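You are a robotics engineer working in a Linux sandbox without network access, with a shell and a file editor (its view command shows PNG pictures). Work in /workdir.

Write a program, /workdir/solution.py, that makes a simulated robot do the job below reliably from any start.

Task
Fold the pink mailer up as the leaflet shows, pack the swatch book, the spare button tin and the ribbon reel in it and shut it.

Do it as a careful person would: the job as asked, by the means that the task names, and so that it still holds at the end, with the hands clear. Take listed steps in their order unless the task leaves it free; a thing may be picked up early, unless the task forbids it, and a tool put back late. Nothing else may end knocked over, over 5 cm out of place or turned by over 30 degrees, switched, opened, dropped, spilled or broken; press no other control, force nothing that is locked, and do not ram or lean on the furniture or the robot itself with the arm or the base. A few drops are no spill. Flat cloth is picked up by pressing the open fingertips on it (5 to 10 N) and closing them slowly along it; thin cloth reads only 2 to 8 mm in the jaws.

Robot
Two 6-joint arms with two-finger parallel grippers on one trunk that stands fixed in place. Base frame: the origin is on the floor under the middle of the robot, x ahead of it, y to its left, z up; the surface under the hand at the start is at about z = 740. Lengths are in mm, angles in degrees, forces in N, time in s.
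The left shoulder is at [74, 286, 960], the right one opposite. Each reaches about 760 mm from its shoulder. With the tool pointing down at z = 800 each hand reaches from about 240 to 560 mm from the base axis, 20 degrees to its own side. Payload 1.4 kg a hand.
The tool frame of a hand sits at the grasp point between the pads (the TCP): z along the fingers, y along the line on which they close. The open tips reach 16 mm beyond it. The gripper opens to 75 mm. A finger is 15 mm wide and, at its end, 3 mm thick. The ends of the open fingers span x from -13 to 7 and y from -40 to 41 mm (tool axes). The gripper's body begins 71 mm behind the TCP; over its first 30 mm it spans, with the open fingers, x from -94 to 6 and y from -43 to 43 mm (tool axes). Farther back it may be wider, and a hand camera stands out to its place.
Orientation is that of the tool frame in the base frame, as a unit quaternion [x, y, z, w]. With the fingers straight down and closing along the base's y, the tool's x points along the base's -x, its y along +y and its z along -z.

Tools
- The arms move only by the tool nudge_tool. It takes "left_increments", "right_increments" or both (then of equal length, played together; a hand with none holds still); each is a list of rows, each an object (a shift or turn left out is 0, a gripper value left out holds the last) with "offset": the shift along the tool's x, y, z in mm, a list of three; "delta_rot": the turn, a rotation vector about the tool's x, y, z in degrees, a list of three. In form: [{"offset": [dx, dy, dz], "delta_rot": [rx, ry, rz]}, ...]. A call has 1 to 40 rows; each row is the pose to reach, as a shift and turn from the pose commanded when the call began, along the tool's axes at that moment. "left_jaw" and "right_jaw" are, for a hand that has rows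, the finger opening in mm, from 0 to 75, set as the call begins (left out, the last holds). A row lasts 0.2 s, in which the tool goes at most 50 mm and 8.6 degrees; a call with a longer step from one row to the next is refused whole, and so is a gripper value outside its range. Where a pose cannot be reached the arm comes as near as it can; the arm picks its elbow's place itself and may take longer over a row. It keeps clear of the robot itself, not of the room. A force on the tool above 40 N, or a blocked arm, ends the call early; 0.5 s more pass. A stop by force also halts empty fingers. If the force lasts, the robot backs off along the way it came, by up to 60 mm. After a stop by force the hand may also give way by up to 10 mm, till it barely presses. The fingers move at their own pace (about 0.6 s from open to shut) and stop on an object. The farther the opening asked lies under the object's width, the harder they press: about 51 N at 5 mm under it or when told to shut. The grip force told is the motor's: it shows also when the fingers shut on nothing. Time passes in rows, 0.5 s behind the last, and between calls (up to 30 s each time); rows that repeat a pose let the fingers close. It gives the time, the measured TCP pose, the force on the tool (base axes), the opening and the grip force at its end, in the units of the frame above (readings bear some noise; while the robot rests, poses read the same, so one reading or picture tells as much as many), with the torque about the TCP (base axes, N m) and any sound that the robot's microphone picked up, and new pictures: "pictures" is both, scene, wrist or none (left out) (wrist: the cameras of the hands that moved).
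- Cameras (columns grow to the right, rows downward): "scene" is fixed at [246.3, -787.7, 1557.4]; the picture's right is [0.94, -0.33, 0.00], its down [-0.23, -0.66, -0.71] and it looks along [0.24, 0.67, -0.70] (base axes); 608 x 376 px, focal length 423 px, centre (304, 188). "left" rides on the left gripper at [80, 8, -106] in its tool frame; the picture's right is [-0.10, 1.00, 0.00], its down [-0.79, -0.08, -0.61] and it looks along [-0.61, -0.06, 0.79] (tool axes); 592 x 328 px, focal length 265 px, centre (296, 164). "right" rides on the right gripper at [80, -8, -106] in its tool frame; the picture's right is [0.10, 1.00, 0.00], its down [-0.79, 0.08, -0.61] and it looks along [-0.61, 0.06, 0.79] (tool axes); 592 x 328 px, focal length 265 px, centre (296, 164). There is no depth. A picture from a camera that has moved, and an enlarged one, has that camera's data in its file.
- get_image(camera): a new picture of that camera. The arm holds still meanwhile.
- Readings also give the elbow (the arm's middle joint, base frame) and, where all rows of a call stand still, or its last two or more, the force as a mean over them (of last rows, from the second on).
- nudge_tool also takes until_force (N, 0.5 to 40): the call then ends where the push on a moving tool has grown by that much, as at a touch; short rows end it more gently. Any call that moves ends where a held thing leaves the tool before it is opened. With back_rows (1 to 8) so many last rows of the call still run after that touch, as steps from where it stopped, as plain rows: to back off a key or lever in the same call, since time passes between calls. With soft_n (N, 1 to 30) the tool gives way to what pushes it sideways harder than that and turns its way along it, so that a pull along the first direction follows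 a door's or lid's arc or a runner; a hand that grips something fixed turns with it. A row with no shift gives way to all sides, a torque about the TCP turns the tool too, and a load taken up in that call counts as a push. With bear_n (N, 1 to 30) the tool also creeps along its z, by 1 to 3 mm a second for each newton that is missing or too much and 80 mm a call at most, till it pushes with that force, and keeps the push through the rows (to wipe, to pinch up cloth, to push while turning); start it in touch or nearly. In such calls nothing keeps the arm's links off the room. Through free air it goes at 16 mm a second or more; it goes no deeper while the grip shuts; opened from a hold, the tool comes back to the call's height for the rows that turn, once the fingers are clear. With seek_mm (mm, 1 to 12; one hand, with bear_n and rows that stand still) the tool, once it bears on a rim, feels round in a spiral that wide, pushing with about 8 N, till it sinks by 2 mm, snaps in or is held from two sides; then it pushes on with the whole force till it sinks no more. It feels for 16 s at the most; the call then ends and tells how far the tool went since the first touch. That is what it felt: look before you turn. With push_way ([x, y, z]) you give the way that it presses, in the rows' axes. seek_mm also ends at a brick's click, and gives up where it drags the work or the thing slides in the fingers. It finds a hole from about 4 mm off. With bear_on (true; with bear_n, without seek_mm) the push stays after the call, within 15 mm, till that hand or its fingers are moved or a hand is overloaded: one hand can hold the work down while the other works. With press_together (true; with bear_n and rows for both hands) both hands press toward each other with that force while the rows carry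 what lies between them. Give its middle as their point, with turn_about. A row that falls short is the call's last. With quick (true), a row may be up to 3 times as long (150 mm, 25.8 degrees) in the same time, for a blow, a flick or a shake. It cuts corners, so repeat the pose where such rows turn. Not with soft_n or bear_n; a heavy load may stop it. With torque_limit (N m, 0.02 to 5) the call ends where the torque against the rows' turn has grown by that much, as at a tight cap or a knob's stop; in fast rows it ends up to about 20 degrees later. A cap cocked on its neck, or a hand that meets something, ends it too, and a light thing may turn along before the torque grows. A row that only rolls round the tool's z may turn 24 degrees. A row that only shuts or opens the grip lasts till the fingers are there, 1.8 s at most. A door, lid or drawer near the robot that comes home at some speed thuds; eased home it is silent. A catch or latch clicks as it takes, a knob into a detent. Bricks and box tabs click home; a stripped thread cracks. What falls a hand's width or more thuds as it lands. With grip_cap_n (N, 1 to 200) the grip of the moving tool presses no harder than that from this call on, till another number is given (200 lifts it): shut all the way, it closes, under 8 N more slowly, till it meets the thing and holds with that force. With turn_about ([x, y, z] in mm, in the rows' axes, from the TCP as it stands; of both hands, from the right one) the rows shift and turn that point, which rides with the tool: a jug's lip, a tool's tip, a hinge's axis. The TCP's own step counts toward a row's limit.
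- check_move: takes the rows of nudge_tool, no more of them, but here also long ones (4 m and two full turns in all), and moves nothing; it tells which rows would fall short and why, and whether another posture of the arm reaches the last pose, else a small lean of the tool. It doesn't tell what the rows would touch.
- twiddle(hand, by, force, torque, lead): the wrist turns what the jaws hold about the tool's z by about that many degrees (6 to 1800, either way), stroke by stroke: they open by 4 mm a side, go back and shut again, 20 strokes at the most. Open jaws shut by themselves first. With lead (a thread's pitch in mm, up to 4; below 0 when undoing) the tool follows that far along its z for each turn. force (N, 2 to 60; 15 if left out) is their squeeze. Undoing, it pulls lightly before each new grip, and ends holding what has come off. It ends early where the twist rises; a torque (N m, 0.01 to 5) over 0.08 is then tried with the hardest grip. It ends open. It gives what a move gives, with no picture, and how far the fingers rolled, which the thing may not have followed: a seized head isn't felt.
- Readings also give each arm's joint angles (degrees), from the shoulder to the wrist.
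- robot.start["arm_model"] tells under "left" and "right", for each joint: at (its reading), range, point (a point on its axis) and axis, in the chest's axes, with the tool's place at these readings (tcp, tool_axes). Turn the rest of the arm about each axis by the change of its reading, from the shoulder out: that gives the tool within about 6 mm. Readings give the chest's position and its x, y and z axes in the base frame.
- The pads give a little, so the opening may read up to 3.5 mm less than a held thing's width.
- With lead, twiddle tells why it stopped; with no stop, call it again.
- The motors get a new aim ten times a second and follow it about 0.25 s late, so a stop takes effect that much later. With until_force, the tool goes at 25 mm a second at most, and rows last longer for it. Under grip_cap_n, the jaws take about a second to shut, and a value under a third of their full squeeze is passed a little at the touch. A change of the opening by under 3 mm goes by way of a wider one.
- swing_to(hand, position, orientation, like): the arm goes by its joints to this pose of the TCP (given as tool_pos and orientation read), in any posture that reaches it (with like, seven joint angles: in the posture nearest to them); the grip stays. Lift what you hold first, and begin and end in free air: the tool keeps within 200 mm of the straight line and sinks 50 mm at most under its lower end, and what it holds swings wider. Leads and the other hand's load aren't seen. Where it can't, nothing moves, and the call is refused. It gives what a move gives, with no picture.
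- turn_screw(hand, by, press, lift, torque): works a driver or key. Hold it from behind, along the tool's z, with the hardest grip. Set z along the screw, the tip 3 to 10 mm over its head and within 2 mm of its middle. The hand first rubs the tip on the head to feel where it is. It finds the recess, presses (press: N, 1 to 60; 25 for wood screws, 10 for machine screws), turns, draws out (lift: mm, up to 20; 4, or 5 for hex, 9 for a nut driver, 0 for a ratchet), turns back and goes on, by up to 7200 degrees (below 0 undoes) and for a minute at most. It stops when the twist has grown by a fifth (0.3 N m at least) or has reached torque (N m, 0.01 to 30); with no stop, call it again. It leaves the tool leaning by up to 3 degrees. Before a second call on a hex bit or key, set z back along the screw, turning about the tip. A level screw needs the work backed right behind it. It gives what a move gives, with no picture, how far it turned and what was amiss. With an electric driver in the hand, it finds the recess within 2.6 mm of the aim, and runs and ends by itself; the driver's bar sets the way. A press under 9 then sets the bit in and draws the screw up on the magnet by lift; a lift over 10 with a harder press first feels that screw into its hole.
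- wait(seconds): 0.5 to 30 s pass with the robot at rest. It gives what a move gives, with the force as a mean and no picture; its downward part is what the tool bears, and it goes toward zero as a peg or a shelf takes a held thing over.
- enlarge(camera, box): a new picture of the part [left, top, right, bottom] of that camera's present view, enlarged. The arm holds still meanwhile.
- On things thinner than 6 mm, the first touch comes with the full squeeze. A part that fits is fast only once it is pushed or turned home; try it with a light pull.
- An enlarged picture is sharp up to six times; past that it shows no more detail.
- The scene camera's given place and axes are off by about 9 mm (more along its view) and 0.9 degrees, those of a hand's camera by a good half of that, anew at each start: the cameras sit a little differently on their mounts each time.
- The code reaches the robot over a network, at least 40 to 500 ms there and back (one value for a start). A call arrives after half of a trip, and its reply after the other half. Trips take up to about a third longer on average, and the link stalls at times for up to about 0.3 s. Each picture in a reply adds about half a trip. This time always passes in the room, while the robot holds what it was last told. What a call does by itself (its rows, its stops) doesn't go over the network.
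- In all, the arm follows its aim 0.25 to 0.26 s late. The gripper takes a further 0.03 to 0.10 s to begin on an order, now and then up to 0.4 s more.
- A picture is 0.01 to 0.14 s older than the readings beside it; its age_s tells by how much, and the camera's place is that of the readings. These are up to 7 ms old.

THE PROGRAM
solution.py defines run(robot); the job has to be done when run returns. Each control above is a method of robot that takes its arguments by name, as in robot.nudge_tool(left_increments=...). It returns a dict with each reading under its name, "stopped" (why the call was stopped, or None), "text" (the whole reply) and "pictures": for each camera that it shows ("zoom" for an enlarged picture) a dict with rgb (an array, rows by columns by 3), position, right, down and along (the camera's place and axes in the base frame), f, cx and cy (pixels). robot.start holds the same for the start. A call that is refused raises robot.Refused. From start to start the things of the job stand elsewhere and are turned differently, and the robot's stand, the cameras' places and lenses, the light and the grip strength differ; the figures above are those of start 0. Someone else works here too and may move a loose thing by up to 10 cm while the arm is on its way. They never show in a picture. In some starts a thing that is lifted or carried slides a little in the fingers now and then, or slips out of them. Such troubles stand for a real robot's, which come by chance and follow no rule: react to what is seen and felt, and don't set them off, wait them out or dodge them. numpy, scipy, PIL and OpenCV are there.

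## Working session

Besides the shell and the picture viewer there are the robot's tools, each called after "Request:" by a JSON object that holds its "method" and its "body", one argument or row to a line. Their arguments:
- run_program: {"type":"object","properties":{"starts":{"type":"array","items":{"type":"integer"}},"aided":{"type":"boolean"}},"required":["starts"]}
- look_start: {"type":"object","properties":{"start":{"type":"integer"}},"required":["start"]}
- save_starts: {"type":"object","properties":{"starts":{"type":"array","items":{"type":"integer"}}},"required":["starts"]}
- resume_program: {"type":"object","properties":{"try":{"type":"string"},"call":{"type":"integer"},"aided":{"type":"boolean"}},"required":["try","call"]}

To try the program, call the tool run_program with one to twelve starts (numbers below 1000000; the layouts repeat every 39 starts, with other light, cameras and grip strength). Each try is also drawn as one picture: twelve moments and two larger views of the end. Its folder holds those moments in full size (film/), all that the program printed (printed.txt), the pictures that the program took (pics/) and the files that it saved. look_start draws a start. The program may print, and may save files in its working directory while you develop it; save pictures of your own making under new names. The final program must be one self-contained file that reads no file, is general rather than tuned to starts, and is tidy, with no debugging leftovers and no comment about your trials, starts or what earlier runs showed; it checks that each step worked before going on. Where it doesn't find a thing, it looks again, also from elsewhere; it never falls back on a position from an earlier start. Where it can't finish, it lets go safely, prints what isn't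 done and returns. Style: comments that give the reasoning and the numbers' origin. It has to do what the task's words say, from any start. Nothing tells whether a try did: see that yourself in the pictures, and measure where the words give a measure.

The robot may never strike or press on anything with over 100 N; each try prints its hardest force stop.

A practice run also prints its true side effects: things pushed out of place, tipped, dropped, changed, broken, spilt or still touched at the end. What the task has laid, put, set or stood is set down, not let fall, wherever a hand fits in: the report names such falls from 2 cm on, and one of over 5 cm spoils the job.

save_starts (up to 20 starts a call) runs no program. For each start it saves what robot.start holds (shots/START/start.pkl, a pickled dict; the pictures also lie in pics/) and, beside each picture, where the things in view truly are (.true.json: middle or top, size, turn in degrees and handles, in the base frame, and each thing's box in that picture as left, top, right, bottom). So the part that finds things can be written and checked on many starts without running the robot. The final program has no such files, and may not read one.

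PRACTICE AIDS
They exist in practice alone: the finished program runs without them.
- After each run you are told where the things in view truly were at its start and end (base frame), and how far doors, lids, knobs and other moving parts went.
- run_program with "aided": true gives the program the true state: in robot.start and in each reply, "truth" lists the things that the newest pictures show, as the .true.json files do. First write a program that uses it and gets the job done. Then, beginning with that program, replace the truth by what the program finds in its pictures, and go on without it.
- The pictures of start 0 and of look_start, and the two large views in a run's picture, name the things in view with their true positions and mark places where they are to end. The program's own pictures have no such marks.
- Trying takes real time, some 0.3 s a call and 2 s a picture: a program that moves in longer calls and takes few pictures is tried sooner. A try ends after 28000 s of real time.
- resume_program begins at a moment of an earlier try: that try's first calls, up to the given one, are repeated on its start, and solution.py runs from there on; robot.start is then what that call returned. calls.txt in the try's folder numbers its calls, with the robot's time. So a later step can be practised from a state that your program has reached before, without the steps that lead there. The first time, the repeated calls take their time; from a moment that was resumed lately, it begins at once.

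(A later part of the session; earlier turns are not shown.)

```bash
cd /workdir && cat src/d_blank.py src/e1_vision.py src/e4_look.py
```

```text
# ---------------------------------------------------------------- the mailer

# The mailer's frame: origin in the middle of the floor's card, x to the right wall, y to the lid, z up.
# All measures are those of the die-cut blank, in mm.
TABLE = 740
CARD = 2.8
HALF_X, HALF_Y, HEIGHT = 93.2, 56.5, 73


class Panel:
    def __init__(self, parent, pivot, axis, outline):
        self.parent = parent
        self.pivot, self.axis = np.array([*pivot, 0.]), np.array([*axis, 0.])
        self.outline = np.array(outline, float)     # counter-clockwise, as it lies in the flat blank


def make_panels():
    def mirrored(half):
        return half + [(-x, y) for x, y in half[::-1]]

    panels = {
        "floor": Panel(None, (0, 0), (0, 0), mirrored([(93.2, -56.5), (93.2, 56.5)])),
        "front": Panel("floor", (0, -56.5), (-1, 0),
                       mirrored([(0.1, -118.3), (7.8, -121.5), (11, -129.3), (90.7, -129.3), (90.7, -56.5)])),
        "back": Panel("floor", (0, 56.5), (1, 0), mirrored([(90.6, 56.5), (90.6, 129.6)])),
        "lid": Panel("back", (0, 129.6), (1, 0), mirrored([(83, 129.6), (83, 239.2)])),
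        "tuck": Panel("lid", (0, 239.2), (1, 0), mirrored(
            [(77.7, 239.2), (77.7, 283.5), (76, 291.8), (71.3, 299), (64.2, 303.9), (55.8, 305.6)])),
    }
    ear = [(90, 59.8), (138.9, 59.8), (142.9, 63.8), (142.9, 111.5), (117.5, 125.7), (90, 127.4)]
    for end, sign in (("R", 1), ("L", -1)):
        for name, parent, outline in (
                ("back ear", "back", ear),
                ("front ear", "front", [(x, -y) for x, y in ear[::-1]]),
                ("outer", "floor", [(93.2, -56.3), (98.2, -57.9), (166.4, -57.9), (166.4, 57.9), (98.2, 57.9),
                                    (93.2, 56.3)]),
                ("top", "outer " + end, [(166.4, -53.9), (173.2, -53.9), (173.2, 53.9), (166.4, 53.9)]),
                ("inner", "top " + end, [(173.2, -53.9), (245, -50.6), (245, 50.6), (173.2, 53.9)]),
                ("wing", "lid", [(82, 132.2), (92.3, 133.6), (103.4, 137.6), (115.9, 145.4), (132.5, 161.1),
                                 (146.4, 178.5), (146.4, 210), (82, 232.8)])):
            panels[f"{name} {end}"] = Panel(parent, (sign * outline[0][0], 0), (0, -sign),
                                            [(sign * x, y) for x, y in outline][::sign])
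    return panels


PANELS = make_panels()
HINGES = [name for name in PANELS if name != "floor"]


def panel_frames(angles):
    """For each panel the map from its place in the flat blank to its place when folded by these angles."""
    frames = {"floor": np.eye(4)}
    for name in HINGES:
        panel = PANELS[name]
        frames[name] = frames[panel.parent] @ turn_about(panel.pivot, panel.axis * angles.get(name, 0))
    return frames


def box_pose(x, y, yaw):
    return pose(rot([0, 0, yaw]), [x, y, TABLE + CARD / 2])


# ---------------------------------------------------------------- pictures

CELL = 4                                    # mm of the table in one cell of a view from above
GRID = np.stack(np.meshgrid(np.arange(100., 900, CELL), np.arange(-660., 720, CELL), TABLE, indexing="ij"), -1)[:, :, 0]


def pinkness(rgb):
    """About 0.11 on the card and 0 on wood or anything grey, in warm light as in cold."""
    return (rgb[..., 0] + rgb[..., 2] - 2 * rgb[..., 1]) / (rgb.sum(-1) + 30)


def blueness(rgb):
    """About -0.14 on the wood and 0 on the card, also where the red channel is burnt out."""
    return (rgb[..., 2] - rgb[..., 1]) / (rgb[..., 2] + rgb[..., 1] + 20)


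class View:
    """A picture, and the camera's pose by the present knowledge of the arm's errors."""

    def __init__(self, picture, arm=None):
        self.rgb = picture["rgb"].astype(np.float32)
        self.focal, self.centre = picture["f"], np.array([picture["cx"], picture["cy"]]) - 0.5
        self.camera = pose(np.c_[picture["right"], picture["down"], picture["along"]], picture["position"])
        self.arm, self.classes = arm, None
        self.open = np.ones(self.rgb.shape[:2], np.float32)         # 1 where the own hand is not in the way
        if arm:
            self.q, self.way = arm.q.copy(), arm.way.copy()
            self.update()
            self.mask_hand(arm.opening / 2)

    def update(self):
        self.hand = true_pose(self.arm.side, self.q, self.arm.errors, self.way)
        self.camera = self.hand @ camera_mount(self.arm.side, self.arm.errors)

    def mask_hand(self, half):
        """Each finger is a wedge that is 24 mm thick and 86 mm wide where it meets the gripper's body."""
        hulls = [[(x, sign * (half + y), z) for z, back, thick in ((TIP + 4, -9, 7), (-68, -84, 30))
                  for x in (back, 10) for y in (-4, thick)] for sign in (1, -1)]
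        hulls.append([(x, y, z) for x in (-94, 8) for y in (-50, 50) for z in (-62, -95)])
        for hull in hulls:
            corners = self.project(apply(self.hand, hull))
            cv2.fillConvexPoly(self.open, cv2.convexHull(np.round(corners).astype(np.int32)), 0)

    def project(self, points):
        local = apply(inverse(self.camera), points)
        return np.where(local[..., 2:] > 1, local[..., :2] / np.maximum(local[..., 2:], 1) * self.focal + self.centre, -99)

    def sample(self, image, points):
        """An image's values at a table of points in the room; 0 outside the picture."""
        return cv2.remap(image, self.project(points).astype(np.float32), None, cv2.INTER_LINEAR)

    def evidence(self):
        """For each pixel 1 on card, -1 on wood and 0 on anything else."""
        rgb = cv2.blur(self.rgb, (3, 3))
        pink, blue, lit = pinkness(rgb), blueness(rgb), rgb[..., 1] > 45
        card = lit & (pink < 0.24) & ((pink > 0.06) | (pink > 0.02) & (blue > -0.04) & (rgb[..., 1] > 190))
        wood = lit & (pink < 0.045) & (blue < -0.07)
        return self.open * (card.astype(np.float32) - wood)


# ---------------------------------------------------------------- finding the mailer in pictures

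def draw_blank(scale, size, yaw=0):
    """The flat blank with each panel's number (from 1), at `scale` mm a cell, its origin in the middle."""
    image = np.zeros((2 * size + 1, 2 * size + 1), np.uint8)
    for number, panel in enumerate(PANELS.values(), 1):
        corners = panel.outline @ rot([0, 0, yaw])[:2, :2].T / scale + size
        cv2.fillPoly(image, [np.round(corners[:, ::-1] * 16).astype(np.int32)], number, shift=4)
    return image


PANEL_MAP = draw_blank(0.5, 640)


def panel_at(points):
    cells = np.clip(np.round(points[..., :2] * 2) + 640, 0, 1280).astype(int)
    return PANEL_MAP[cells[..., 0], cells[..., 1]]


def make_rim(step=4):
    """Points on all panels' outlines: panel number, place, outward direction, and whether the card is cut there."""
    rim = []
    for number, panel in enumerate(PANELS.values(), 1):
        for start, end in zip(panel.outline, np.roll(panel.outline, -1, axis=0)):
            count = int(np.linalg.norm(end - start) / step)
            way = unit(end - start)
            rim += [(number, *(start + (end - start) * (k + 0.5) / count), 0, way[1], -way[0], 0) for k in range(count)]
    rim = np.array(rim)
    return rim[:, 0].astype(int), rim[:, 1:4], rim[:, 4:], panel_at(rim[:, 1:4] + rim[:, 4:]) == 0


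RIM_PANEL, RIM, RIM_OUT, RIM_CUT = make_rim()
OUTLINE = RIM[RIM_CUT & (panel_at(RIM + 7 * RIM_OUT) == 0)]


def carried_by(hinge):
    """Which points of the rim turn with this hinge."""
    def hangs_on(name):
        return name is not None and (name == hinge or hangs_on(PANELS[name].parent))

    return np.array([False] + [hangs_on(name) for name in PANELS])[RIM_PANEL]


CARRIED = {name: carried_by(name) for name in HINGES}


def match_blank(views, yaws=range(-180, 180, 5)):
    """Where the flat blank fits best into these views of the table, and the share of it that they bear out."""
    seen = np.array([view.sample(view.evidence(), GRID) for view in views])
    size, best = 90, (-1, None)
    evidence = np.pad(seen.sum(0) / np.maximum(np.abs(seen).sum(0), 1), size)
    for yaw in yaws:
        card = (draw_blank(CELL, size, yaw) > 0).astype(np.float32)
        pattern = 2 * card - cv2.dilate(card, np.ones((21, 21)))            # card inside, 40 mm of table round it
        _, score, _, (column, row) = cv2.minMaxLoc(cv2.matchTemplate(evidence, pattern, cv2.TM_CCORR))
        if score / np.abs(pattern).sum() > best[0]:
            best = score / np.abs(pattern).sum(), box_pose(*GRID[row, column, :2], yaw)
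    return best[1], best[0]


def card_depth(frames, eye, points):
    """How far along each line from the eye (0) through a point (1) the first card lies; inf if there is none."""
    depth = np.full(points.shape[:-1], np.inf)
    for number, frame in enumerate(frames, 1):
        start = (eye - frame[:3, 3]) @ frame[:3, :3]
        rays = (points - eye) @ frame[:3, :3]
        share = -start[2] / np.where(rays[..., 2] == 0, 1e-9, rays[..., 2])
        hit = (share > 0) & (share < depth) & (panel_at(start + share[..., None] * rays) == number)
        depth[hit] = share[hit]
    return depth


def placed_panels(box, angles):
    return np.array([box @ frame for frame in panel_frames(angles).values()])


def trace_edges(view, pink, frames, reach):
    """Look for the pink faces' edges within `reach` pixels of where the model has them.

    Gives the numbers of the rim's points that should show, their places, the direction of the search (scaled
    to pixels a mm), by how many pixels the edge lies farther out, and whether there was one.
    """
    eye, own = view.camera[:3, 3], frames[RIM_PANEL - 1]
    points = np.einsum("nij,nj->ni", own[:, :3, :3], RIM) + own[:, :3, 3]
    outward, normal = np.einsum("nij,nj->ni", own[:, :3, :3], RIM_OUT), own[:, :3, 2]
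    face = normal * np.sign(((eye - points) * normal).sum(1))[:, None] * CARD / 2
    points += face
    pixel = np.linalg.norm(points - eye, axis=1)[:, None] / view.focal
    across = unit(np.cross(np.cross(normal, outward), points - eye))
    across *= np.sign((across * outward).sum(1))[:, None]
    cut_width = -2 * (face * across).sum(1) / pixel[:, 0]
    before, inside, outside, lower = card_depth(
        frames, eye, np.array([points, points - 3 * pixel * across, points + 5 * pixel * across,
                               points - 2 * face + 0.5 * outward]))
    # An edge shows against the room, or against more card if the grey corrugation of the cut lies between.
    shows = (before > 0.99) & (inside < np.inf) & ((outside == np.inf) | RIM_CUT & (cut_width > 1.5) & (lower > 1))
    shows &= view.sample(view.open, points[:, None] + (pixel * across)[:, None] * [[-4], [4]]).min(1) > 0.99
    index = np.flatnonzero(shows)
    if not len(index):
        return index, points[index], across[index], np.zeros(0), np.zeros(0, bool)
    steps = np.arange(-reach - 5, reach + 5.1, 0.5)
    line = points[index, None] + (pixel * across)[index, None] * steps[:, None]
    values, light = view.sample(pink, line), view.sample(view.rgb[..., 1] * view.open, line)
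    fall = values[:, 8:-12] - values[:, 12:-8]
    # What is dark right behind an edge is a hand in front of the card; what is dark before it is not card.
    lit = (light[:, 20:] > 0.35 * light[:, 6:-14]) & (light[:, 6:-14] > 40) & (values[:, 5:-15] > 0.035)
    rating = fall * lit * (1 - 0.3 * np.abs(steps[10:-10]) / reach)
    best, rows = 1 + rating[:, 1:-1].argmax(1), np.arange(len(index))
    early, peak, late = (fall[rows, best + k] for k in (-1, 0, 1))
    offset = steps[10 + best] + np.clip((late - early) / np.maximum(2 * peak - early - late, 1e-6) / 4, -0.25, 0.25)
    return index, points[index], (across / pixel)[index], offset, rating[rows, best] > 0.025


class Fit:
    """The mailer's place, some of its hinges and the cameras' poses, drawn onto the edges in the pictures.

    `loose` is how well the place (mm, deg), the cameras (deg, mm) and each hinge (deg) are known before.
    """

    def __init__(self, views, box, angles, loose, reaches):
        hinges = [name for name in loose if name in HINGES]
        sigma = np.r_[np.repeat(loose["box"], (2, 1)), [loose[name] for name in hinges],
                      np.tile(np.repeat(loose["camera"], 3), len(views))]
        first = 3 + len(hinges)
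        pinks, stated = [pinkness(view.rgb) for view in views], [view.camera for view in views]
        x = np.zeros(len(sigma))
        self.box, self.angles = box, dict(angles)
        for reach in reaches:
            frames = placed_panels(self.box, self.angles)
            named = dict(zip(PANELS, frames))
            blocks, traced = [], []
            for k, (view, pink) in enumerate(zip(views, pinks)):
                index, points, across, offset, found = trace_edges(view, pink, frames, reach)

                def turning(centre):
                    return np.radians(np.cross(points - centre, across))

                block = np.zeros((len(index), len(sigma)))
                block[:, :3] = np.c_[across[:, :2], turning(self.box[:3, 3])[:, 2]]
                for column, name in enumerate(hinges, 3):
                    frame, panel = named[name], PANELS[name]
                    block[:, column] = turning(apply(frame, panel.pivot)) @ frame[:3, :3] @ panel.axis * CARRIED[name][index]
                block[:, first + 6 * k:first + 6 * k + 6] = -np.c_[turning(view.camera[:3, 3]), across]
                blocks.append(block)
                traced.append((index, offset, found))
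            slopes = np.concatenate(blocks) * sigma
            index, offset, found = map(np.concatenate, zip(*traced))
            step = np.zeros(len(sigma))
            for width in (reach / 2, reach / 4, reach / 6):
                # Neighbouring points share their errors, so each counts as if it were off by 1.5 pixels.
                weight = found / (1 + ((offset - slopes @ step) / max(width, 0.7)) ** 2) / 1.5 ** 2
                information = slopes.T @ (slopes * weight[:, None]) + np.eye(len(sigma))
                step = np.linalg.solve(information, slopes.T @ (weight * offset) - x / sigma)
            x += step * sigma
            self.box = pose(rot([0, 0, x[2]]) @ box[:3, :3], box[:3, 3] + [x[0], x[1], 0])
            self.angles.update({name: angles.get(name, 0) + turn for name, turn in zip(hinges, x[3:])})
            for view, camera, change in zip(views, stated, x[first:].reshape(-1, 6)):
                view.camera = pose(rot(change[:3]) @ camera[:3, :3], camera[:3, 3] + change[3:])
        self.cameras = [view.camera for view in views]
        for view, camera in zip(views, stated):
            view.camera = camera
        self.covariance = np.linalg.inv(information) * np.outer(sigma, sigma)
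        self.doubt = dict(zip(["x", "y", "yaw"] + hinges, np.sqrt(np.diag(self.covariance))))
        self.index, self.met = index, found & (np.abs(offset - slopes @ step) < 1.2)
        self.share = self.met.sum() / max(len(index), 1)


# ---------------------------------------------------------------- looking at the mailer while it is folded

def rim_at(box, angles):
    frames = placed_panels(box, angles)[RIM_PANEL - 1]
    return np.einsum("nij,nj->ni", frames[:, :3, :3], RIM) + frames[:, :3, 3]


class Watcher(Looker):
    def lookout(self, arm, target, far):
        """A pose on the hand's own side of the mailer from which the camera sees this point."""
        spot = np.array([320, arm.side * min(arm.side * self.box[1, 3] + far, arm.wall - 190), TABLE + 230])
        x, y, z = target - spot
        # The fingers hide much of what lies more than 33 degrees off their line; the picture begins at 6 degrees.
        lean = math.degrees(math.atan2(math.hypot(x, y), -z)) - 18
        hands = [hand_pose(spot, np.clip(math.degrees(math.atan2(y, x)), -most, most), -lean * unit([x, y]) - [back, 0])
                 for most in (64, 48) for back in (0, 7, 14, 21)]
        return max(hands, key=lambda hand: min(arm.room(hand), 12))

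    def look_at(self, arm, hinges, far):
        """A picture of the mailer and an enlarged one of these panels."""
        moving = np.any([CARRIED[name] for name in hinges] or [RIM_PANEL == 1], axis=0)
        target = (rim_at(self.box, self.angles)[moving].mean(0) + self.box[:3, 3] + 30 * EZ) / 2
        self.move(arm, self.lookout(arm, target, far), step=32, turn=7, jaw=75, rest=2)
        view = self.picture(arm)
        size = np.array(view.rgb.shape[1::-1])
        corner = np.clip(view.project(target) - size / 4, 0, size / 2)
        reply = self.call("enlarge", camera=arm.name, box=np.r_[corner, corner + size / 2].astype(int).tolist())
        return view, View(reply["pictures"]["zoom"], arm)

    def look(self, arm, *hinges, far=220):
        self.look_at(arm, hinges, far)
```

```bash
cd /workdir && cat src/e2_calibrate.py src/e3_things.py dev/exp.py
```

```text
# ---------------------------------------------------------------- learning the arms' errors

FINGER_ENDS = np.array([[5.4, -38.8, 15.6], [5.4, 38.8, 15.6]])     # the open fingers' corners that the camera sees
NEAR = 500                                  # until the table has been seen, the hands stay this near to the robot
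UNMODELLED = np.diag(np.repeat([0.08, 0.4], 3) ** 2)                # of a camera's pose, in deg and mm


def find_finger_end(view, guess):
    """The upper end of the dark finger near this pixel, if it stands against something light."""
    column, row = np.round(guess).astype(int) - 22
    light = cv2.resize(view.rgb[row:row + 48, column:column + 44].mean(-1), None, fx=6, fy=6,
                       interpolation=cv2.INTER_CUBIC)
    if np.percentile(light[:36], 5) < 85:
        return None
    dark = light < (np.median(light[:60]) + np.percentile(light, 4)) / 2
    labels = cv2.connectedComponents(dark.astype(np.uint8))[1]
    if not labels[-1].any():
        return None
    finger = labels == np.bincount(labels[-1][labels[-1] > 0]).argmax()
    top = finger.any(1).argmax()
    end = np.flatnonzero(finger[min(top + 9, len(finger) - 1)])
    if top < 10 or len(end) > 60:
        return None
    return np.array([column + (end.mean() + 0.5) / 6, row + top / 6]) - 0.5


def least_squares(misfit, sigma, rounds=6):
    """Gauss-Newton on unknowns that lie round 0 with these sigmas. `misfit` gives rows; a row far off counts less."""
    x = np.zeros(len(sigma))
    for turn in range(rounds):
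        rows = misfit(x)
        slopes = np.array([(misfit(x + step) - rows).ravel() * 1e3 for step in np.diag(sigma * 1e-3)]).T
        weight = np.repeat(1 / (1 + (rows ** 2).mean(1) / (4 + 1e4 * 0.05 ** turn)), rows.shape[1])
        x -= sigma * np.linalg.solve(slopes.T @ (slopes * weight[:, None]) + np.eye(len(x)),
                                     slopes.T @ (weight * rows.ravel()) + x / sigma)
    return x


class Looker(Robot):
    def picture(self, arm):
        return View(self.call("get_image", camera=arm.name)["pictures"][arm.name], arm)

    def way_is_free(self, arm, tool):
        """Whether a swing to this pose stays near the robot and clear of it, and well above the table."""
        q, room = arm.solve(tool)
        if room < 8:
            return False
        for share in np.linspace(1, 0.1, 10):
            hand = arm.pose_at(arm.goal + share * (q - arm.goal))
            balls = apply(hand, np.r_[HAND_BALLS[:, :3], [[0, -40, TIP], [0, 40, TIP]]])
            radii = np.r_[HAND_BALLS[:, 3], 0, 0]
            if (arm.room(hand) < 4 or (balls[:, 2] - radii).min() < TABLE + 50
                    or (balls[:, 0] + radii - (balls[:, 2] - TABLE) / 4).max() > NEAR):
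                return False
        return True

    def survey(self, arm):
        """Pictures that together cover the hand's own side of the table. The hand ends parked."""
        for x, y, z, yaw, lean in ((370, 370, 960, -60, (0, 8)), (370, 220, 960, -70, (0, 0)), (340, 230, 950, 35, (-15, 0)),
                                   (370, 400, 940, -5, (-20, 0)), (290, 440, 940, 0, (0, 0)), (330, 400, 930, -35, (0, 0))):
            hand = hand_pose([x, y * arm.side, z], yaw * arm.side, (lean[0], lean[1] * arm.side))
            self.swing(arm, hand, jaw=75, rest=2)
            yield self.picture(arm)

    def tour(self, arm, count):
        """Pictures of the flat blank from postures like those of the work: low, and leaning to the hand's side."""
        chance, outline, views = np.random.default_rng(0), apply(self.box, OUTLINE), []
        for attempt in range(20000):
            lean = chance.normal((-8, 14 * arm.side), 22)
            tool = hand_pose(chance.uniform((250, -90, 800), (500, 250, 910)) * [1, arm.side, 1],
                             arm.side * chance.uniform(-120, 60), lean)
            local = apply(inverse(tool @ camera_mount(arm.side, arm.errors)), outline)
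            across, down = local[:, :2].T / np.maximum(local[:, 2], 1)
            # The picture reaches to 1.1 and 0.6 of the focal length; the fingers cover much of its lower half.
            shown = (np.abs(across) < 1.05) & (down > -0.56) & (down < np.where(np.abs(across) < 0.27, 0.4, 0.03))
            if np.linalg.norm(lean) < 55 and shown.mean() > 0.45 - attempt / 1e5 and self.way_is_free(arm, tool):
                self.swing(arm, tool, rest=2)
                views.append(self.picture(arm))
                if len(views) == count:
                    break
        self.rise(arm, 150)
        self.park(arm)
        return views

    def sight_blank(self, view):
        """The camera's pose against the flat blank, or None if the picture shows too little of it."""
        box, _ = match_blank([view], rotvec(self.box)[2] + np.arange(-12, 13, 4))
        fit = Fit([view], box, {}, {"box": (1e-3, 1e-3), "camera": (4, 25)}, (24, 16, 10, 6, 4, 3, 3))
        if fit.met.sum() < 120 or fit.share < 0.75:
            return None
        scale = np.linalg.cholesky(np.linalg.inv(fit.covariance[3:, 3:] + UNMODELLED)).T
        return view, gravity_torque(view.arm.side, view.q), fit, scale

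    def adjust(self, sightings):
        """Fit both arms' errors and the blank's place to the sightings, and the cameras' mounts to the fingers."""
        count, rough, ends, known = len(ARM_SIGMA), self.box, {}, {}
        for arm in self.arms.values():
            views = [view for view, *_ in sightings if view.arm is arm]
            found = [[find_finger_end(view, end) for end in view.project(apply(view.hand, FINGER_ENDS))]
                     for view in views]
            found = [pair for pair in found if all(end is not None for end in pair)]
            if len(views) < 7 or not found:
                raise Trouble(f"the {arm.name} camera did not see enough of the mailer to learn the arm's errors")
            ends[arm] = (np.median(found, axis=0) - views[0].centre) / views[0].focal, views[0].focal

        def unpack(x):
            box = shifted(rough @ pose(rot([0, 0, x[-1]])), [x[-3], x[-2], 0])
            return box, {self.left: x[:count], self.right: x[count:2 * count]}

        def rows_of(arm, errors, box):
            mount, rows = camera_mount(arm.side, errors), []
            for view, load, fit, scale in sightings:
                if view.arm is arm:
                    camera = fit.box @ inverse(box) @ true_pose(arm.side, view.q, errors, view.way, load) @ mount
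                    seen = fit.cameras[0]
                    rows.append(scale @ np.r_[rotvec(seen[:3, :3] @ camera[:3, :3].T), seen[:3, 3] - camera[:3, 3]])
            local = apply(inverse(mount), FINGER_ENDS)
            # The fingers' ends are found to about 0.4 pixels.
            return rows + [np.r_[(local[:, :2] / local[:, 2:] - ends[arm][0]).ravel() * ends[arm][1] / 0.4, 0, 0]]

        def misfit(x):
            box, errors = unpack(x)
            keys = {arm: (arm, errors[arm].tobytes(), box.tobytes()) for arm in errors}
            for arm, key in keys.items():
                if key not in known:
                    known[key] = rows_of(arm, errors[arm], box)
            return np.concatenate([known[key] for key in keys.values()])

        x = least_squares(misfit, np.r_[ARM_SIGMA, ARM_SIGMA, 30, 30, 5])
        self.box, errors = unpack(x)
        for arm in errors:
            arm.errors = errors[arm]
        self.misfit = misfit(x)
        if np.median(np.abs(self.misfit)) > 2:
            raise Trouble("the arms' errors could not be learnt")

    def calibrate(self):
        """Find the blank, then use it as the target from which the arms' errors are learnt."""
        start = self.robot.start["pictures"]
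        views = [View(start[name], arm) for name, arm in self.arms.items()]
        for arm in self.arms.values():
            self.park(arm)
        for arm in self.arms.values():
            views += self.survey(arm)
        self.box, share = match_blank(views + [View(start["scene"])])
        if share < 0.5:
            self.box = box_pose(400, 0, -90)
            for arm in self.arms.values():
                views += self.tour(arm, 4)
            self.box, share = match_blank(views)
        if share < 0.5:
            raise Trouble("the mailer was not found")
        for arm in self.arms.values():
            views += self.tour(arm, 12)
        self.views = views
        self.adjust([sighting for sighting in map(self.sight_blank, views) if sighting])
        for view in views:
            view.update()
        return views


# ---------------------------------------------------------------- finding the table and the three things

THICKNESS = 16                              # of all three things


def lying(x, y, yaw=0):
    return pose(rot([0, 0, yaw]), [x, y, TABLE])


def ramp(value, low, high):
    return np.clip((value - low) / (high - low), 0, 1).astype(np.float32)


def disc(radius):
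    return cv2.getStructuringElement(cv2.MORPH_ELLIPSE, (2 * round(radius) + 1,) * 2)


def classify(view):
    """For each pixel how much it looks like wood, dark, red and pale, judged against the table's own colour."""
    if view.classes is None:
        zone = GRID[30:130, 45:285]
        wood = view.sample(view.evidence(), zone) < -0.9
        usual = np.median(view.sample(view.rgb, zone)[wood], axis=0) if wood.sum() > 50 else np.array([175, 140, 100])
        red, green, blue = np.log((view.rgb + 8) / (usual + 8)).transpose(2, 0, 1)
        # Against the wood, red - green and blue - green are 0.12 and 0.32 on the card, 0.6 and 0.4 on the reel,
        # -0.13 and 0.2 on the tin and on the book. Shadows leave both near 0.
        reddish, grey = ramp(red - green, 0.25, 0.42), ramp(blue - red, 0.1, 0.25)
        view.classes = {
            "wood": ramp(red - green, -0.07, -0.04) * ramp(np.abs(blue - green), 0.13, 0.08) * ramp(green, -0.9, -0.7),
            "dark": np.maximum(ramp(red, -1.1, -1.5), ramp(red, -0.4, -0.7) * grey) * (1 - reddish),
            "red": reddish,
            "pale": grey * ramp(green, -0.4, -0.15) * ramp(pinkness(view.rgb), 0.06, 0.03)}
    return view.classes


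def from_above(views, kind, grid):
    """For each point of a level grid the share of the views in which it looks like this."""
    total, count = 0, 1e-6
    for view in views:
        # A view from straight above counts most: it is the sharpest and has the least in the way.
        weight = (view.sample(view.open, grid) > 0.99) * unit(view.camera[:3, 3] - grid)[..., 2] ** 3
        total += weight * view.sample(classify(view)[kind], grid)
        count += weight
    return (total / count).astype(np.float32)


def free_table(views, box):
    """For each cell of GRID how many mm it lies inside the table's free part (outside: below 0).

    The flat blank and anything as small as the three things count as free.
    """
    table = (cv2.blur(from_above(views, "wood", GRID), (3, 3)) > 0.45).astype(np.uint8)
    table = cv2.morphologyEx(table, cv2.MORPH_OPEN, disc(1)) | (panel_at(apply(inverse(box), GRID)) > 0)
    table = cv2.morphologyEx(np.pad(table, 12), cv2.MORPH_CLOSE, disc(11))[12:-12, 12:-12]
    table = cv2.morphologyEx(table, cv2.MORPH_OPEN, disc(5))
    labels = cv2.connectedComponents(table, connectivity=4)[1]
    table = (labels == np.bincount(labels[table > 0]).argmax()).astype(np.uint8)
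    return CELL * (cv2.distanceTransform(table, cv2.DIST_L2, 5) - cv2.distanceTransform(1 - table, cv2.DIST_L2, 5))


def look_up(table, points):
    """A map on GRID at these points."""
    cells = np.clip(np.round((points[..., :2] - GRID[0, 0, :2]) / CELL), 0, np.array(table.shape) - 1).astype(int)
    return table[cells[..., 0], cells[..., 1]]


class Thing:
    def __init__(self, name, colour, length, width):
        self.name, self.colour, self.length, self.width = name, colour, length, width
        self.round = length == width
        self.place = None                   # its frame on the table, x along its length
        self.arm = None                     # the arm on whose side it lies

    def gap(self, points, place=None):
        """How far these points lie outside its outline, seen from above; inside it is below 0."""
        local = np.abs(apply(inverse(self.place if place is None else place), points)[..., :2])
        if self.round:
            return np.linalg.norm(local, axis=-1) - self.width / 2
        beyond = local - [self.length / 2, self.width / 2]
        return np.linalg.norm(np.maximum(beyond, 0), axis=-1) + np.minimum(beyond.max(-1), 0)

    def match(self, views, grid, allowed, yaws, rim):
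        """Its best place on this grid and a score up to 1: its colour inside the outline, none in a rim round it."""
        cell = grid[1, 0, 0] - grid[0, 0, 0]
        # Where both its top and its foot fall on its colour is where it stands; the tin's side mirrors the table.
        # Closing fills in the lettering.
        colour = np.min([cv2.morphologyEx(from_above(views, self.colour, grid + height * EZ), cv2.MORPH_CLOSE, disc(14 / cell))
                         for height in ((THICKNESS,) if self.colour == "pale" else (0, THICKNESS))], axis=0)
        size = int((math.hypot(self.length, self.width) / 2 + rim) / cell) + 1
        patch = np.stack(np.mgrid[-size:size + 1, -size:size + 1, :1], -1)[:, :, 0] * cell
        best = -2, None
        for yaw in (0,) if self.round else yaws:
            gap = self.gap(patch, lying(0, 0, yaw))
            inside = ramp(gap, cell / 2, -cell / 2)
            around = ramp(gap, rim + cell / 2, rim - cell / 2) - inside
            scores = np.where(allowed, cv2.filter2D(colour, -1, inside / inside.sum() - around / around.sum()), -1)
            _, score, _, (column, row) = cv2.minMaxLoc(scores)
            if score > best[0]:
                near = (scores > score - 0.02) & (np.linalg.norm(grid - grid[row, column], axis=-1) < 10)
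                best = score, lying(*grid[near].mean(0)[:2], yaw)
        return best[1], best[0]

    def search(self, views, table):
        return self.match(views, GRID, (table > 22) & (GRID[..., 0] < 700), range(0, 180, 10), 20)

    def refine(self, views, near, reach=25):
        span = np.arange(-reach - 65., reach + 66)
        grid = np.stack(np.meshgrid(span + near[0, 3], span + near[1, 3], near[2, 3], indexing="ij"), -1)[:, :, 0]
        return self.match(views, grid, np.linalg.norm(grid - near[:3, 3], axis=-1) < reach,
                          rotvec(near)[2] + np.arange(-16, 17, 2), 8)


def make_things():
    return [Thing("swatch book", "dark", 85, 52), Thing("ribbon reel", "red", 48, 48),
            Thing("spare button tin", "pale", 46, 46)]
from core import *
import core,harness,pickle,os
from harness import say
def _gs(v): return {**v.__dict__,'classes':None,'rgb':v.rgb.astype('u1'),'open':v.open.astype('u1')}
def _ss(v,d): v.classes=None;v.__dict__.update(d);v.rgb=v.rgb.astype('f4');v.open=v.open.astype('f4')
View.__getstate__=_gs;View.__setstate__=_ss
Top=[c for c in vars(core).values() if isinstance(c,type) and issubclass(c,Robot)][-1]
class DB(Top):
    """dev robot: logs every move"""
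    def play(s,rows,jaws=None,rest=0,**o):
        try: return Robot.play(s,rows,jaws,rest,**o)
        finally:
            r=s.robot.log[s.robot.n]
            for a in set(rows)|set(jaws or {}):
                s.robot.stops.append((s.robot.n,a.side,a.goal.copy(),a.aim.copy(),a.q.copy(),a.way.copy(),a.push.copy(),a.opening))
                Mi=inverse(s.box) if getattr(s,"box",None) is not None else np.eye(4)
                f=lambda v,n=0:','.join(f'{x:.{n}f}' for x in v)
                say(f"[{s.robot.n}] {a.name[0]} {f(apply(Mi,a.tip))} off {f(Mi[:3,:3]@(a.tip-apply(a.target,[0,0,TIP])))} F {f(Mi[:3,:3]@a.force(),1)} o{a.opening:.0f}",(r['stopped'] or '')[:60],*[v for k,v in r.items() if k=='heard'])
    def W(s,tip,yaw=0,lean=(0,0),finger=(0,0)):
        """hand pose in the mailer frame (yaw 0: camera to the front)"""
        return s.M@hand_pose(tip,yaw+90,lean,finger)
    def F(s,*f): return s.M[:3,:3]@np.array(f,float)
    def see(s,p=(0,0,30),w=230,*cams):
        c=s.scene;d=apply(s.box,p)-c['position'];z=d@c['along']
        u=c['cx']+c['f']*(d@c['right'])/z;v=c['cy']+c['f']*(d@c['down'])/z;k=w*c['f']/z
        s.call('enlarge',camera='scene',box=[int(x) for x in(max(0,u-k),max(0,v-k*.62),min(608,u+k),min(376,v+k*.62))]);n0=s.robot.n
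        for cam in cams: s.call('get_image',camera=cam)
        T=s.robot.truth
        m=T['']
        A={k.replace('right ','R').replace('left ','L').replace(' wall','').replace('wall ','').replace(' ear','E').replace('lid ','').replace(' flap',''):round(v['now']) for k,v in T.items() if 'now' in v and v['n']>=n0};old=getattr(s,'oldA',{});s.oldA={**old,**A}
        say(f'   SEE {n0}: box',*[int(x) for x in m['centre']],m['yaw'],m['tilt'],*[f'{k}={v}' for k,v in A.items() if abs(v-old.get(k,0))>0])
    def zoom(s,arm,p,w=50):
        u=apply(inverse(camera_mount(arm.side,arm.errors)),p);u=u[:2]/u[2]*264.8+[296,164]
        return s.call('enlarge',camera=arm.name,box=[int(u[0]-w),int(u[1]-w*.55),int(u[0]+w),int(u[1]+w*.55)])
    def peek(s,arm,p,w=60):
        s.zoom(arm,apply(inverse(arm.pose),apply(s.box,p)),w)
    def trueA(s):
        import re
        A={}
        for k,v in s.robot.truth.items():
            if 'now' in v:
                e={'right':' R','left ':' L'}.get(k[:5],'');k=re.sub('right |left | wall$| flap|wall ','',k).replace('lid wing','wing');A[k+e]=(v['now'],v['n'])
        return A
    def look(s,arm,*h,far=220):
        n0=s.robot.n;prior=s.box,dict(s.angles);V=s.look_at(arm,h,far);s.see((0,20,40),260);A=s.trueA();T=s.trueM()
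        s.robot.looks.append(dict(n=n0,arm=arm.name,hinges=h,views=pickle.dumps(V),prior=prior,box=T,angles=A,other=s.other(arm).pose,tilt=s.robot.truth['']['tilt']))
        s.angles.update({k:v[0] for k,v in A.items() if k in h and v[1]>n0})
        say('   LOOK',arm.name,place_of(T),'prior off',apply(inverse(T),prior[0][:3,3])[:2],rotvec(inverse(T)@prior[0])[2].round(1),{k:round(s.angles[k]) for k in h})
    def calibrate(s):
        v=Top.calibrate(s);s.gauge();say('misfit',len(s.misfit),np.sqrt((s.misfit**2).mean()).round(2));del s.views;return v
    def work(s,after=None,until=None):
        st=s.steps();names=[n for n,_ in st]
        for n,f in st[names.index(after)+1 if after else 0:]:
            f();s.ckpt(n);s.done=n
            if n==until: break
    def trueM(s):
        T=s.robot.truth;n=T['']['n']
        LOC={'right outer wall':(93.2,0),'left outer wall':(-93.2,0),'front wall':(0,-56.5),'back wall':(0,56.5)}
        a=[0j];b=[complex(*T['']['centre'][:2])];ys=[]
        for k,v in LOC.items():
            if k in T and T[k]['n']==n: a.append(complex(*v));b.append(complex(*T[k]['pivot'][:2]))
        a=np.array(a);b=np.array(b);r=np.vdot(a-a.mean(),b-b.mean())+1e4*np.exp(1j*np.radians(T['']['yaw']));r/=abs(r);c=b.mean()-r*a.mean()
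        s.M=getattr(s,'G',np.eye(4))@box_pose(c.real,c.imag,np.degrees(np.angle(r)));s.box=s.M;return s.M
    def gauge(s):
        est=s.box;s.G=np.eye(4);s.G=est@inverse(s.trueM());s.box=est
        say('gauge',s.box[:2,3]-s.M[:2,3],rotvec(s.G)[2].round(2))
    def cmp(s,tag=''):
        b=s.box;T=s.trueM();s.box=b;say(f'   {tag} box',place_of(b),'err',apply(inverse(T),b[:3,3])[:2],rotvec(inverse(T)@b)[2].round(1))
    def find_flat(s):
        Top.find_flat(s);s.cmp();hasattr(s,'expected') and say('   vs expected',place_of(s.box)-s.expected)
    def picture(s,arm):
        v=Top.picture(s,arm);s.robot.views.append((s.robot.n,v.arm.name,v.q,v.way,v.arm.opening,s.box,dict(s.angles)));return v
    def take(s,t,l):
        say('   take',t.name,place_of(t.place));g=Top.take(s,t,l);v=s.robot.truth[t.name]
        say('   took',place_of(t.place),'true',place_of(s.G@lying(*v['centre'][:2],v['yaw'])),'lean',round(np.degrees(np.arccos(-g[2,2]))));return g
    def find_again(s,t): say('   AGAIN',t.name);Top.find_again(s,t)
    def ckpt(s,name):
        r=s.robot;s.robot=None;pickle.dump((r.n,s,r.truth),open(f'ck_{name}.pkl','wb'));s.robot=r;open(f't_{name}','w').write(str([v['time_s'] for v in r.log.values() if 'time_s' in v][-1]));say('CKPT',name,r.n)
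def load(run,name,start='*'):
    import glob
    return pickle.load(open(sorted(glob.glob(f'/workdir/runs/{run:03d}_start{start}/ck_{name}.pkl'))[-1],'rb'))
def begin(robot,ck=None):
    if ck is None:
        B=DB(harness.Proxy(robot));B.box=None;B.scene={k:v for k,v in robot.start['pictures']['scene'].items() if k!='rgb'};return B
    import glob
    n,B,tr=pickle.load(open(sorted(glob.glob(f'/workdir/runs/{ck[0]:03d}_start{ck[2] if len(ck)>2 else "*"}/ck_{ck[1]}.pkl'))[-1],'rb'));B.robot=harness.Proxy(robot,n);B.robot.truth=tr;B.left=B.arms['left'];B.right=B.arms['right']
    B.angles=getattr(B,'angles',{})
    for a in B.arms.values(): a.push=getattr(a,'push',np.zeros(3))
    return B

def main(go,ck):
    def run(robot):
        nonlocal ck
        if isinstance(ck,list):
            import glob
            q=robot.start['left_tool_pos'],robot.start['time_s']
            ck=next((r,n,d.split('start')[-1]) for r,n in ck for d in glob.glob(f'/workdir/runs/{r:03d}_*') if os.path.exists(f'{d}/t_{n}') and abs(float(open(f'{d}/t_{n}').read())-q[1])<.02)
        B=begin(robot,ck);B.box=getattr(B,"box",getattr(B,"M",None))
        try: go(B)
        except Trouble as e: say('TROUBLE',e);print('TROUBLE',e);B.box is None or B.see((0,20,40),300,'left','right')
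        finally: print('reached',getattr(B,'done',None));B.robot.save()
    return run
```

```bash
cd /workdir && sed -n 1,260p src/f_ops.py
```

```text
# ---------------------------------------------------------------- handling the card

FLIP_Y = np.diag([1., -1, 1, 1])
FLIP_X = np.diag([-1., 1, 1, 1])


class Place:
    """A frame in which hand poses and forces are written. It may be mirrored, for the other side or hand."""

    def __init__(self, frame):
        self.frame = frame
        self.flip = FLIP_Y if np.linalg.det(frame) < 0 else np.eye(4)

    def __call__(self, tip, yaw=0, lean=(0, 0), finger=(0, 0)):
        """As hand_pose, but at yaw 0 the camera is on the -y side."""
        return self.frame @ hand_pose(tip, yaw + 90, lean, finger) @ self.flip

    def turned(self, tip, axes, finger):
        axes = axes @ rot([0, 0, 90]) @ DOWN
        return self.frame @ pose(axes, np.asarray(tip, float) - axes @ [*finger, TIP]) @ self.flip

    def force(self, *force):
        return self.frame[:3, :3] @ np.array(force, float)

    def tip(self, arm, finger=(0, 0)):
        return apply(inverse(self.frame) @ arm.pose @ self.flip, [*finger, TIP])


def point_on(name, angles, out, along, off):
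    """A point `out` from a panel's hinge, at `along` on it, and `off` the card to the inside."""
    panel = PANELS[name]
    flat = panel.pivot + out * np.cross(EZ, panel.axis) + along * np.abs(panel.axis) + off * EZ
    return apply(panel_frames(angles)[name], flat)


def normal_of(name, angles):
    return panel_frames(angles)[name][:3, 2]


class Folder(Watcher):
    def hold(self, arm, at, spot, yaw, lean, force=14):
        """Press the card to the table with the shut fingers."""
        self.move(arm, at((*spot, 10), yaw, lean), jaw=0)
        arm.anchor, arm.weight = at((*spot, 1.5), yaw, lean), force
        self.press(arm)

    def press(self, arm):
        self.move(arm, arm.anchor, push=(0, 0, -arm.weight), step=7)

    def let_up(self, arm, height=20):
        """Take the push off before moving on, or the fingers would drag the card along."""
        arm.anchor = None
        self.move(arm, shifted(arm.target, 8 * EZ), step=10)
        self.move(arm, shifted(arm.target, (height - 8) * EZ))

    def pinch(self, arm):
        """Shut the fingers and tell whether there is card between them."""
        self.grip(arm, 0)
        return 1 < arm.opening < 2 * CARD

    def attempt(self, fold, arm):
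        """A fold may catch on the card. Then the hand backs off, and the other one takes its hold up again."""
        try:
            fold(arm)
        except Stopped:
            self.back_off(arm)
            if self.other(arm).anchor is not None:
                self.press(self.other(arm))

    def insist(self, fold, arm, hinge, wanted, needed, far=220):
        """Creased card springs back: fold and look until the panel stays at the angle wanted, or at least needed."""
        for _ in range(3):
            self.attempt(fold, arm)
            self.angles[hinge] = wanted
            self.look(arm, hinge, far=far)
            if self.angles[hinge] >= wanted:
                return
        if self.angles[hinge] < needed:
            raise Trouble(f"the mailer's {hinge} does not stay folded")

    def scoop(self, arm, at):
        """Work the outer finger under a flat flap. `at` has its origin on the edge, x pointing away from the card."""
        def hand(x, z, axes):
            return at.turned((x, 0, z), axes, (-6.5, -35))

        upright = rot([0, 6, 0])
        self.move(arm, hand(8, 20, upright), jaw=70)
        self.move(arm, hand(6, -1, upright), step=5, push=at.force(0, 0, -1.5))
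        self.move(arm, (hand(-1, -1, upright), at.force(-3, 0, -1)), (hand(-1, 18, upright), at.force(-3, 0, 0.7)),
                  (hand(-1, 1, upright), at.force(-3, 0, 0)), step=3.5)
        corner = rot([0, 5, 0]) @ rot([-1, 0, 0]) @ rot([0, 0, 4])
        self.move(arm, hand(4, 2, upright), (hand(4, -1, corner), at.force(0, 0, -1.5)), step=5)
        self.move(arm, hand(-1, -1, corner), step=4, push=at.force(-4, 0, -1))
        spun = rot([18, 0, 0]) @ corner
        turned = rot([0, 0, -14]) @ spun
        laid = rot([0, 37, 0]) @ turned
        self.move(arm, *(hand(-1, 14, axes) for axes in (corner, spun, turned, laid)), step=4, turn=4,
                  push=at.force(-4, 0, 0.7))
        self.move(arm, hand(-17, 14, laid), step=5, push=at.force(-1, 0, 0.5))

    def edge(self, arm, x, y, facing):
        """The place for scooping at this point of the outline; the left hand works as the right one's mirror."""
        return Place(self.box @ pose(rot([0, 0, facing]), (x, y, 0)) @ (FLIP_Y if arm is self.left else np.eye(4)))

    def raise_back(self, left):
        at = Place(self.box)
        edge = self.edge(left, -20, 305.6, 90)
        self.swing(left, edge.turned((8, 0, 80), rot([0, 6, 0]), (-6.5, -35)))
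        self.scoop(left, edge)
        self.see((0, 150, 30), 300)

        def arc(angle, out=228):
            return at(point_on("back", {"back": angle}, out, -20, -1.5), -90,
                      (np.interp(angle, [5, 30], [-10, -25]), np.interp(angle, [5, 30], [42, 30])), (0, 35))

        self.move(left, *((arc(angle), 1.2 * at.force(*normal_of("back", {"back": angle})))
                          for angle in range(10, 131, 10)), step=14)
        self.see((0, 50, 100), 300)
        self.move(left, *(arc(angle) for angle in range(120, 59, -10)), arc(50, 240), arc(48, 290), step=20)
        self.see((0, 100, 100), 300)

    def crease_back(self, left):
        at, first = Place(self.box), min(self.angles["back"] - 5, 60)

        def nose(angle, out, lean, force=0):
            angles = {"back": angle}
            return (at(point_on("back", angles, out, 0, -4), -90, (np.interp(out, [80, 220, 275], [-12, -30, -40]), lean)),
                    force * at.force(*normal_of("back", angles)))

        self.move(left, nose(first, 275, 38), jaw=0)
        self.move(left, nose(first, 215, 42), nose(70, 205, 42), nose(85, 160, 42, 0.4), nose(95, 110, 38, 1),
                  nose(110, 70, 30, 2), nose(125, 60, 22, 3), nose(137, 60, 15, 3), step=12)
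        self.see((0, 0, 60), 300)
        last = nose(147, 60, 15, 8)
        self.move(left, last, step=4)
        self.see((0, 0, 60), 300)
        self.press_on(left, last[0], 14)
        self.see((0, 0, 60), 300)
        self.move(left, nose(125, 62, 22), nose(100, 70, 35), nose(70, 85, 52), nose(45, 130, 52), step=12)
        self.see((0, 0, 60), 300)

    def fold_back(self):
        left, right = self.left, self.right
        self.swing(right, Place(self.box)((0, -25, 70), -90, (0, -55)))
        self.hold(right, Place(self.box), (0, -25), -90, (0, -55), 15)
        self.insist(self.raise_back, left, "back", 30, 20, 300)
        self.let_up(right, 12)
        self.hold(right, Place(self.box), (0, -50), -90, (0, -55))
        self.insist(self.crease_back, left, "back", 76, 68, 300)
        self.let_up(right)

    def on_lid(self, angle, out=225):
        return Place(self.box)(point_on("back", {"back": angle}, out, -20, 4), -90, (-30, 5))

    def raise_front(self, right):
        left, first = self.left, self.angles.get("front", 0) + 10

        def hand(angle, tilt=0, out=50):
            frame = turn_about(PANELS["back"].pivot, (-tilt, 0, 0))
            tip = point_on("front", {"front": angle}, out, 22 + (50 - out) / 2, 0)
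            return Place(self.box).turned(apply(frame, tip),
                                          rot([90 - angle - tilt, 0, 0]) @ rot([0, -25, 0]) @ rot([0, 0, -90]), (0, 0))

        self.move(right, Place(self.box)((40, -150, 60), -90, (0, -50)))
        self.move(left, self.on_lid(68, 285), self.on_lid(100, 285), self.on_lid(100), jaw=0)
        self.move(left, *(self.on_lid(angle) for angle in (90, 80, 70, 60, 52, 46)), step=14)
        self.see((0, 0, 60), 300)
        self.move(right, hand(first, 20, 95), jaw=75)
        self.move(right, hand(first, 20), step=12)
        held = self.pinch(right)
        self.see((0, 0, 60), 300)
        self.move(left, self.on_lid(60), self.on_lid(70, 285))
        if not held:
            self.move(right, hand(first, 20, 100))
            return
        self.move(right, hand(25, 10), hand(45, 1), step=8, turn=4)
        self.box = box_pose(*self.first + [-5, -16, 3])
        self.move(right, hand(60, 1), step=10)
        self.move(right, *(hand(angle) for angle in range(75, 106, 15)), turn=5, push=(0, 0, -3))
        self.see((0, 0, 60), 300)
        self.move(right, *(hand(angle) for angle in (90, 70, 52)))
        self.grip(right, 30)
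        self.move(right, hand(52, 0, 100))

    def crease_front(self, right):
        at = Place(self.box)

        def nose(angle, force=0, out=56):
            angles = {"front": angle}
            return (at(point_on("front", angles, out, -30, -4), -90, (0, -50)),
                    force * at.force(*normal_of("front", angles)))

        self.move(right, nose(28, 0, 105), jaw=0)
        self.move(right, nose(28), nose(45), nose(60, 1), nose(80, 2), nose(95, 3), step=8)
        self.see((0, -50, 30))
        self.move(right, nose(110, 3), nose(125, 3), nose(137, 3), step=8)
        self.move(right, nose(158, 13, 54), step=4)
        self.see((0, -50, 30))
        self.move(right, nose(125), nose(100), nose(70, 0, 70), nose(55, 0, 110), step=12)

    def fold_front(self):
        left, right = self.left, self.right
        self.insist(self.raise_front, right, "front", 40, 34)
        self.move(left, self.on_lid(95, 280), Place(self.box)((-55, 20, 110), -90, (-10, 0)))
        self.hold(left, Place(self.box), (-55, 30), -90, (-10, 0), 18)
        self.insist(self.crease_front, right, "front", 79, 70)

    def side(self, arm):
        """The mailer's frame, mirrored for the left hand so that +x is always the hand's own side."""
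        return Place(self.box @ (FLIP_X if arm is self.left else np.eye(4)))

    def handle(self, arm, up=0):
        return self.side(arm)((48, -56.5, 50 + up), 90, (33, 0))

    def take_handle(self, arm):
        self.move(arm, self.handle(arm, 45), jaw=45)
        self.move(arm, self.handle(arm), step=10)
        if not self.pinch(arm):
            raise Trouble(f"the {arm.name} hand found no front wall to hold")
        arm.anchor, arm.weight, self.angles["front"] = self.handle(arm), 12, 90

    def slide(self, arm, *places):
        for place in places:
            self.box = box_pose(*place)
            self.move(arm, self.handle(arm, 1), step=15, turn=4)
        arm.anchor = self.handle(arm)
        self.press(arm)
        self.look(self.other(arm))

    def bring_round(self):
        self.park(self.right)
        self.let_up(self.left, 90)
        self.take_handle(self.left)
        y = self.first[1]
        self.slide(self.left, (405, y + 66, -25), (384, y + 86, -45), (372, y + 81, -65), (374, y, -82), (378, 0, -90))

    def fold_back_ear(self, arm):
        at = self.side(arm)

        def nose(angle, force=0, out=34):
            angles = {"back": 87, "back ear R": angle}
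            return (at(point_on("back ear R", angles, out, 76, -4), -22, (46, np.interp(angle, [0, 80], [-15, -25]))),
                    force * at.force(*normal_of("back ear R", angles)))

        self.move(arm, at((190, 40, 90), -22, (46, -15)), at((170, 88, 24), -22, (46, -15)), jaw=0)
        self.move(arm, at((125, 90, 20), -22, (46, -15)), step=12)
        self.move(arm, nose(0, 1), nose(20, 2.5), nose(40, 2.5), nose(60, 2.5), nose(80, 2.5), nose(95, 2.5), step=7)
        self.move(arm, nose(70), nose(45), at((175, 40, 50), -22, (46, -20)), at((200, 0, 70), 35, (46, -20)), step=14)

        def shove(angle, force=0, out=41):
            angles = {"back": np.interp(angle, [60, 175], [80, 58]), "back ear R": angle}
            return (at(point_on("back ear R", angles, out, 84, -5), 90, (46, -22)),
                    force * at.force(*normal_of("back ear R", angles)))

        self.move(arm, at((175, 45, 50), 90, (46, -22)), shove(25, 0, 48), step=14)
        self.move(arm, shove(50), shove(70, 1), *(shove(angle, 2.2) for angle in (90, 110, 130, 150)), shove(175, 2.5), step=7)
        self.see((90, 0, 30), 150)
        self.move(arm, *(shove(angle) for angle in (150, 120, 90, 60)), at((165, 10, 60), 90, (40, -10)), step=12)
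```

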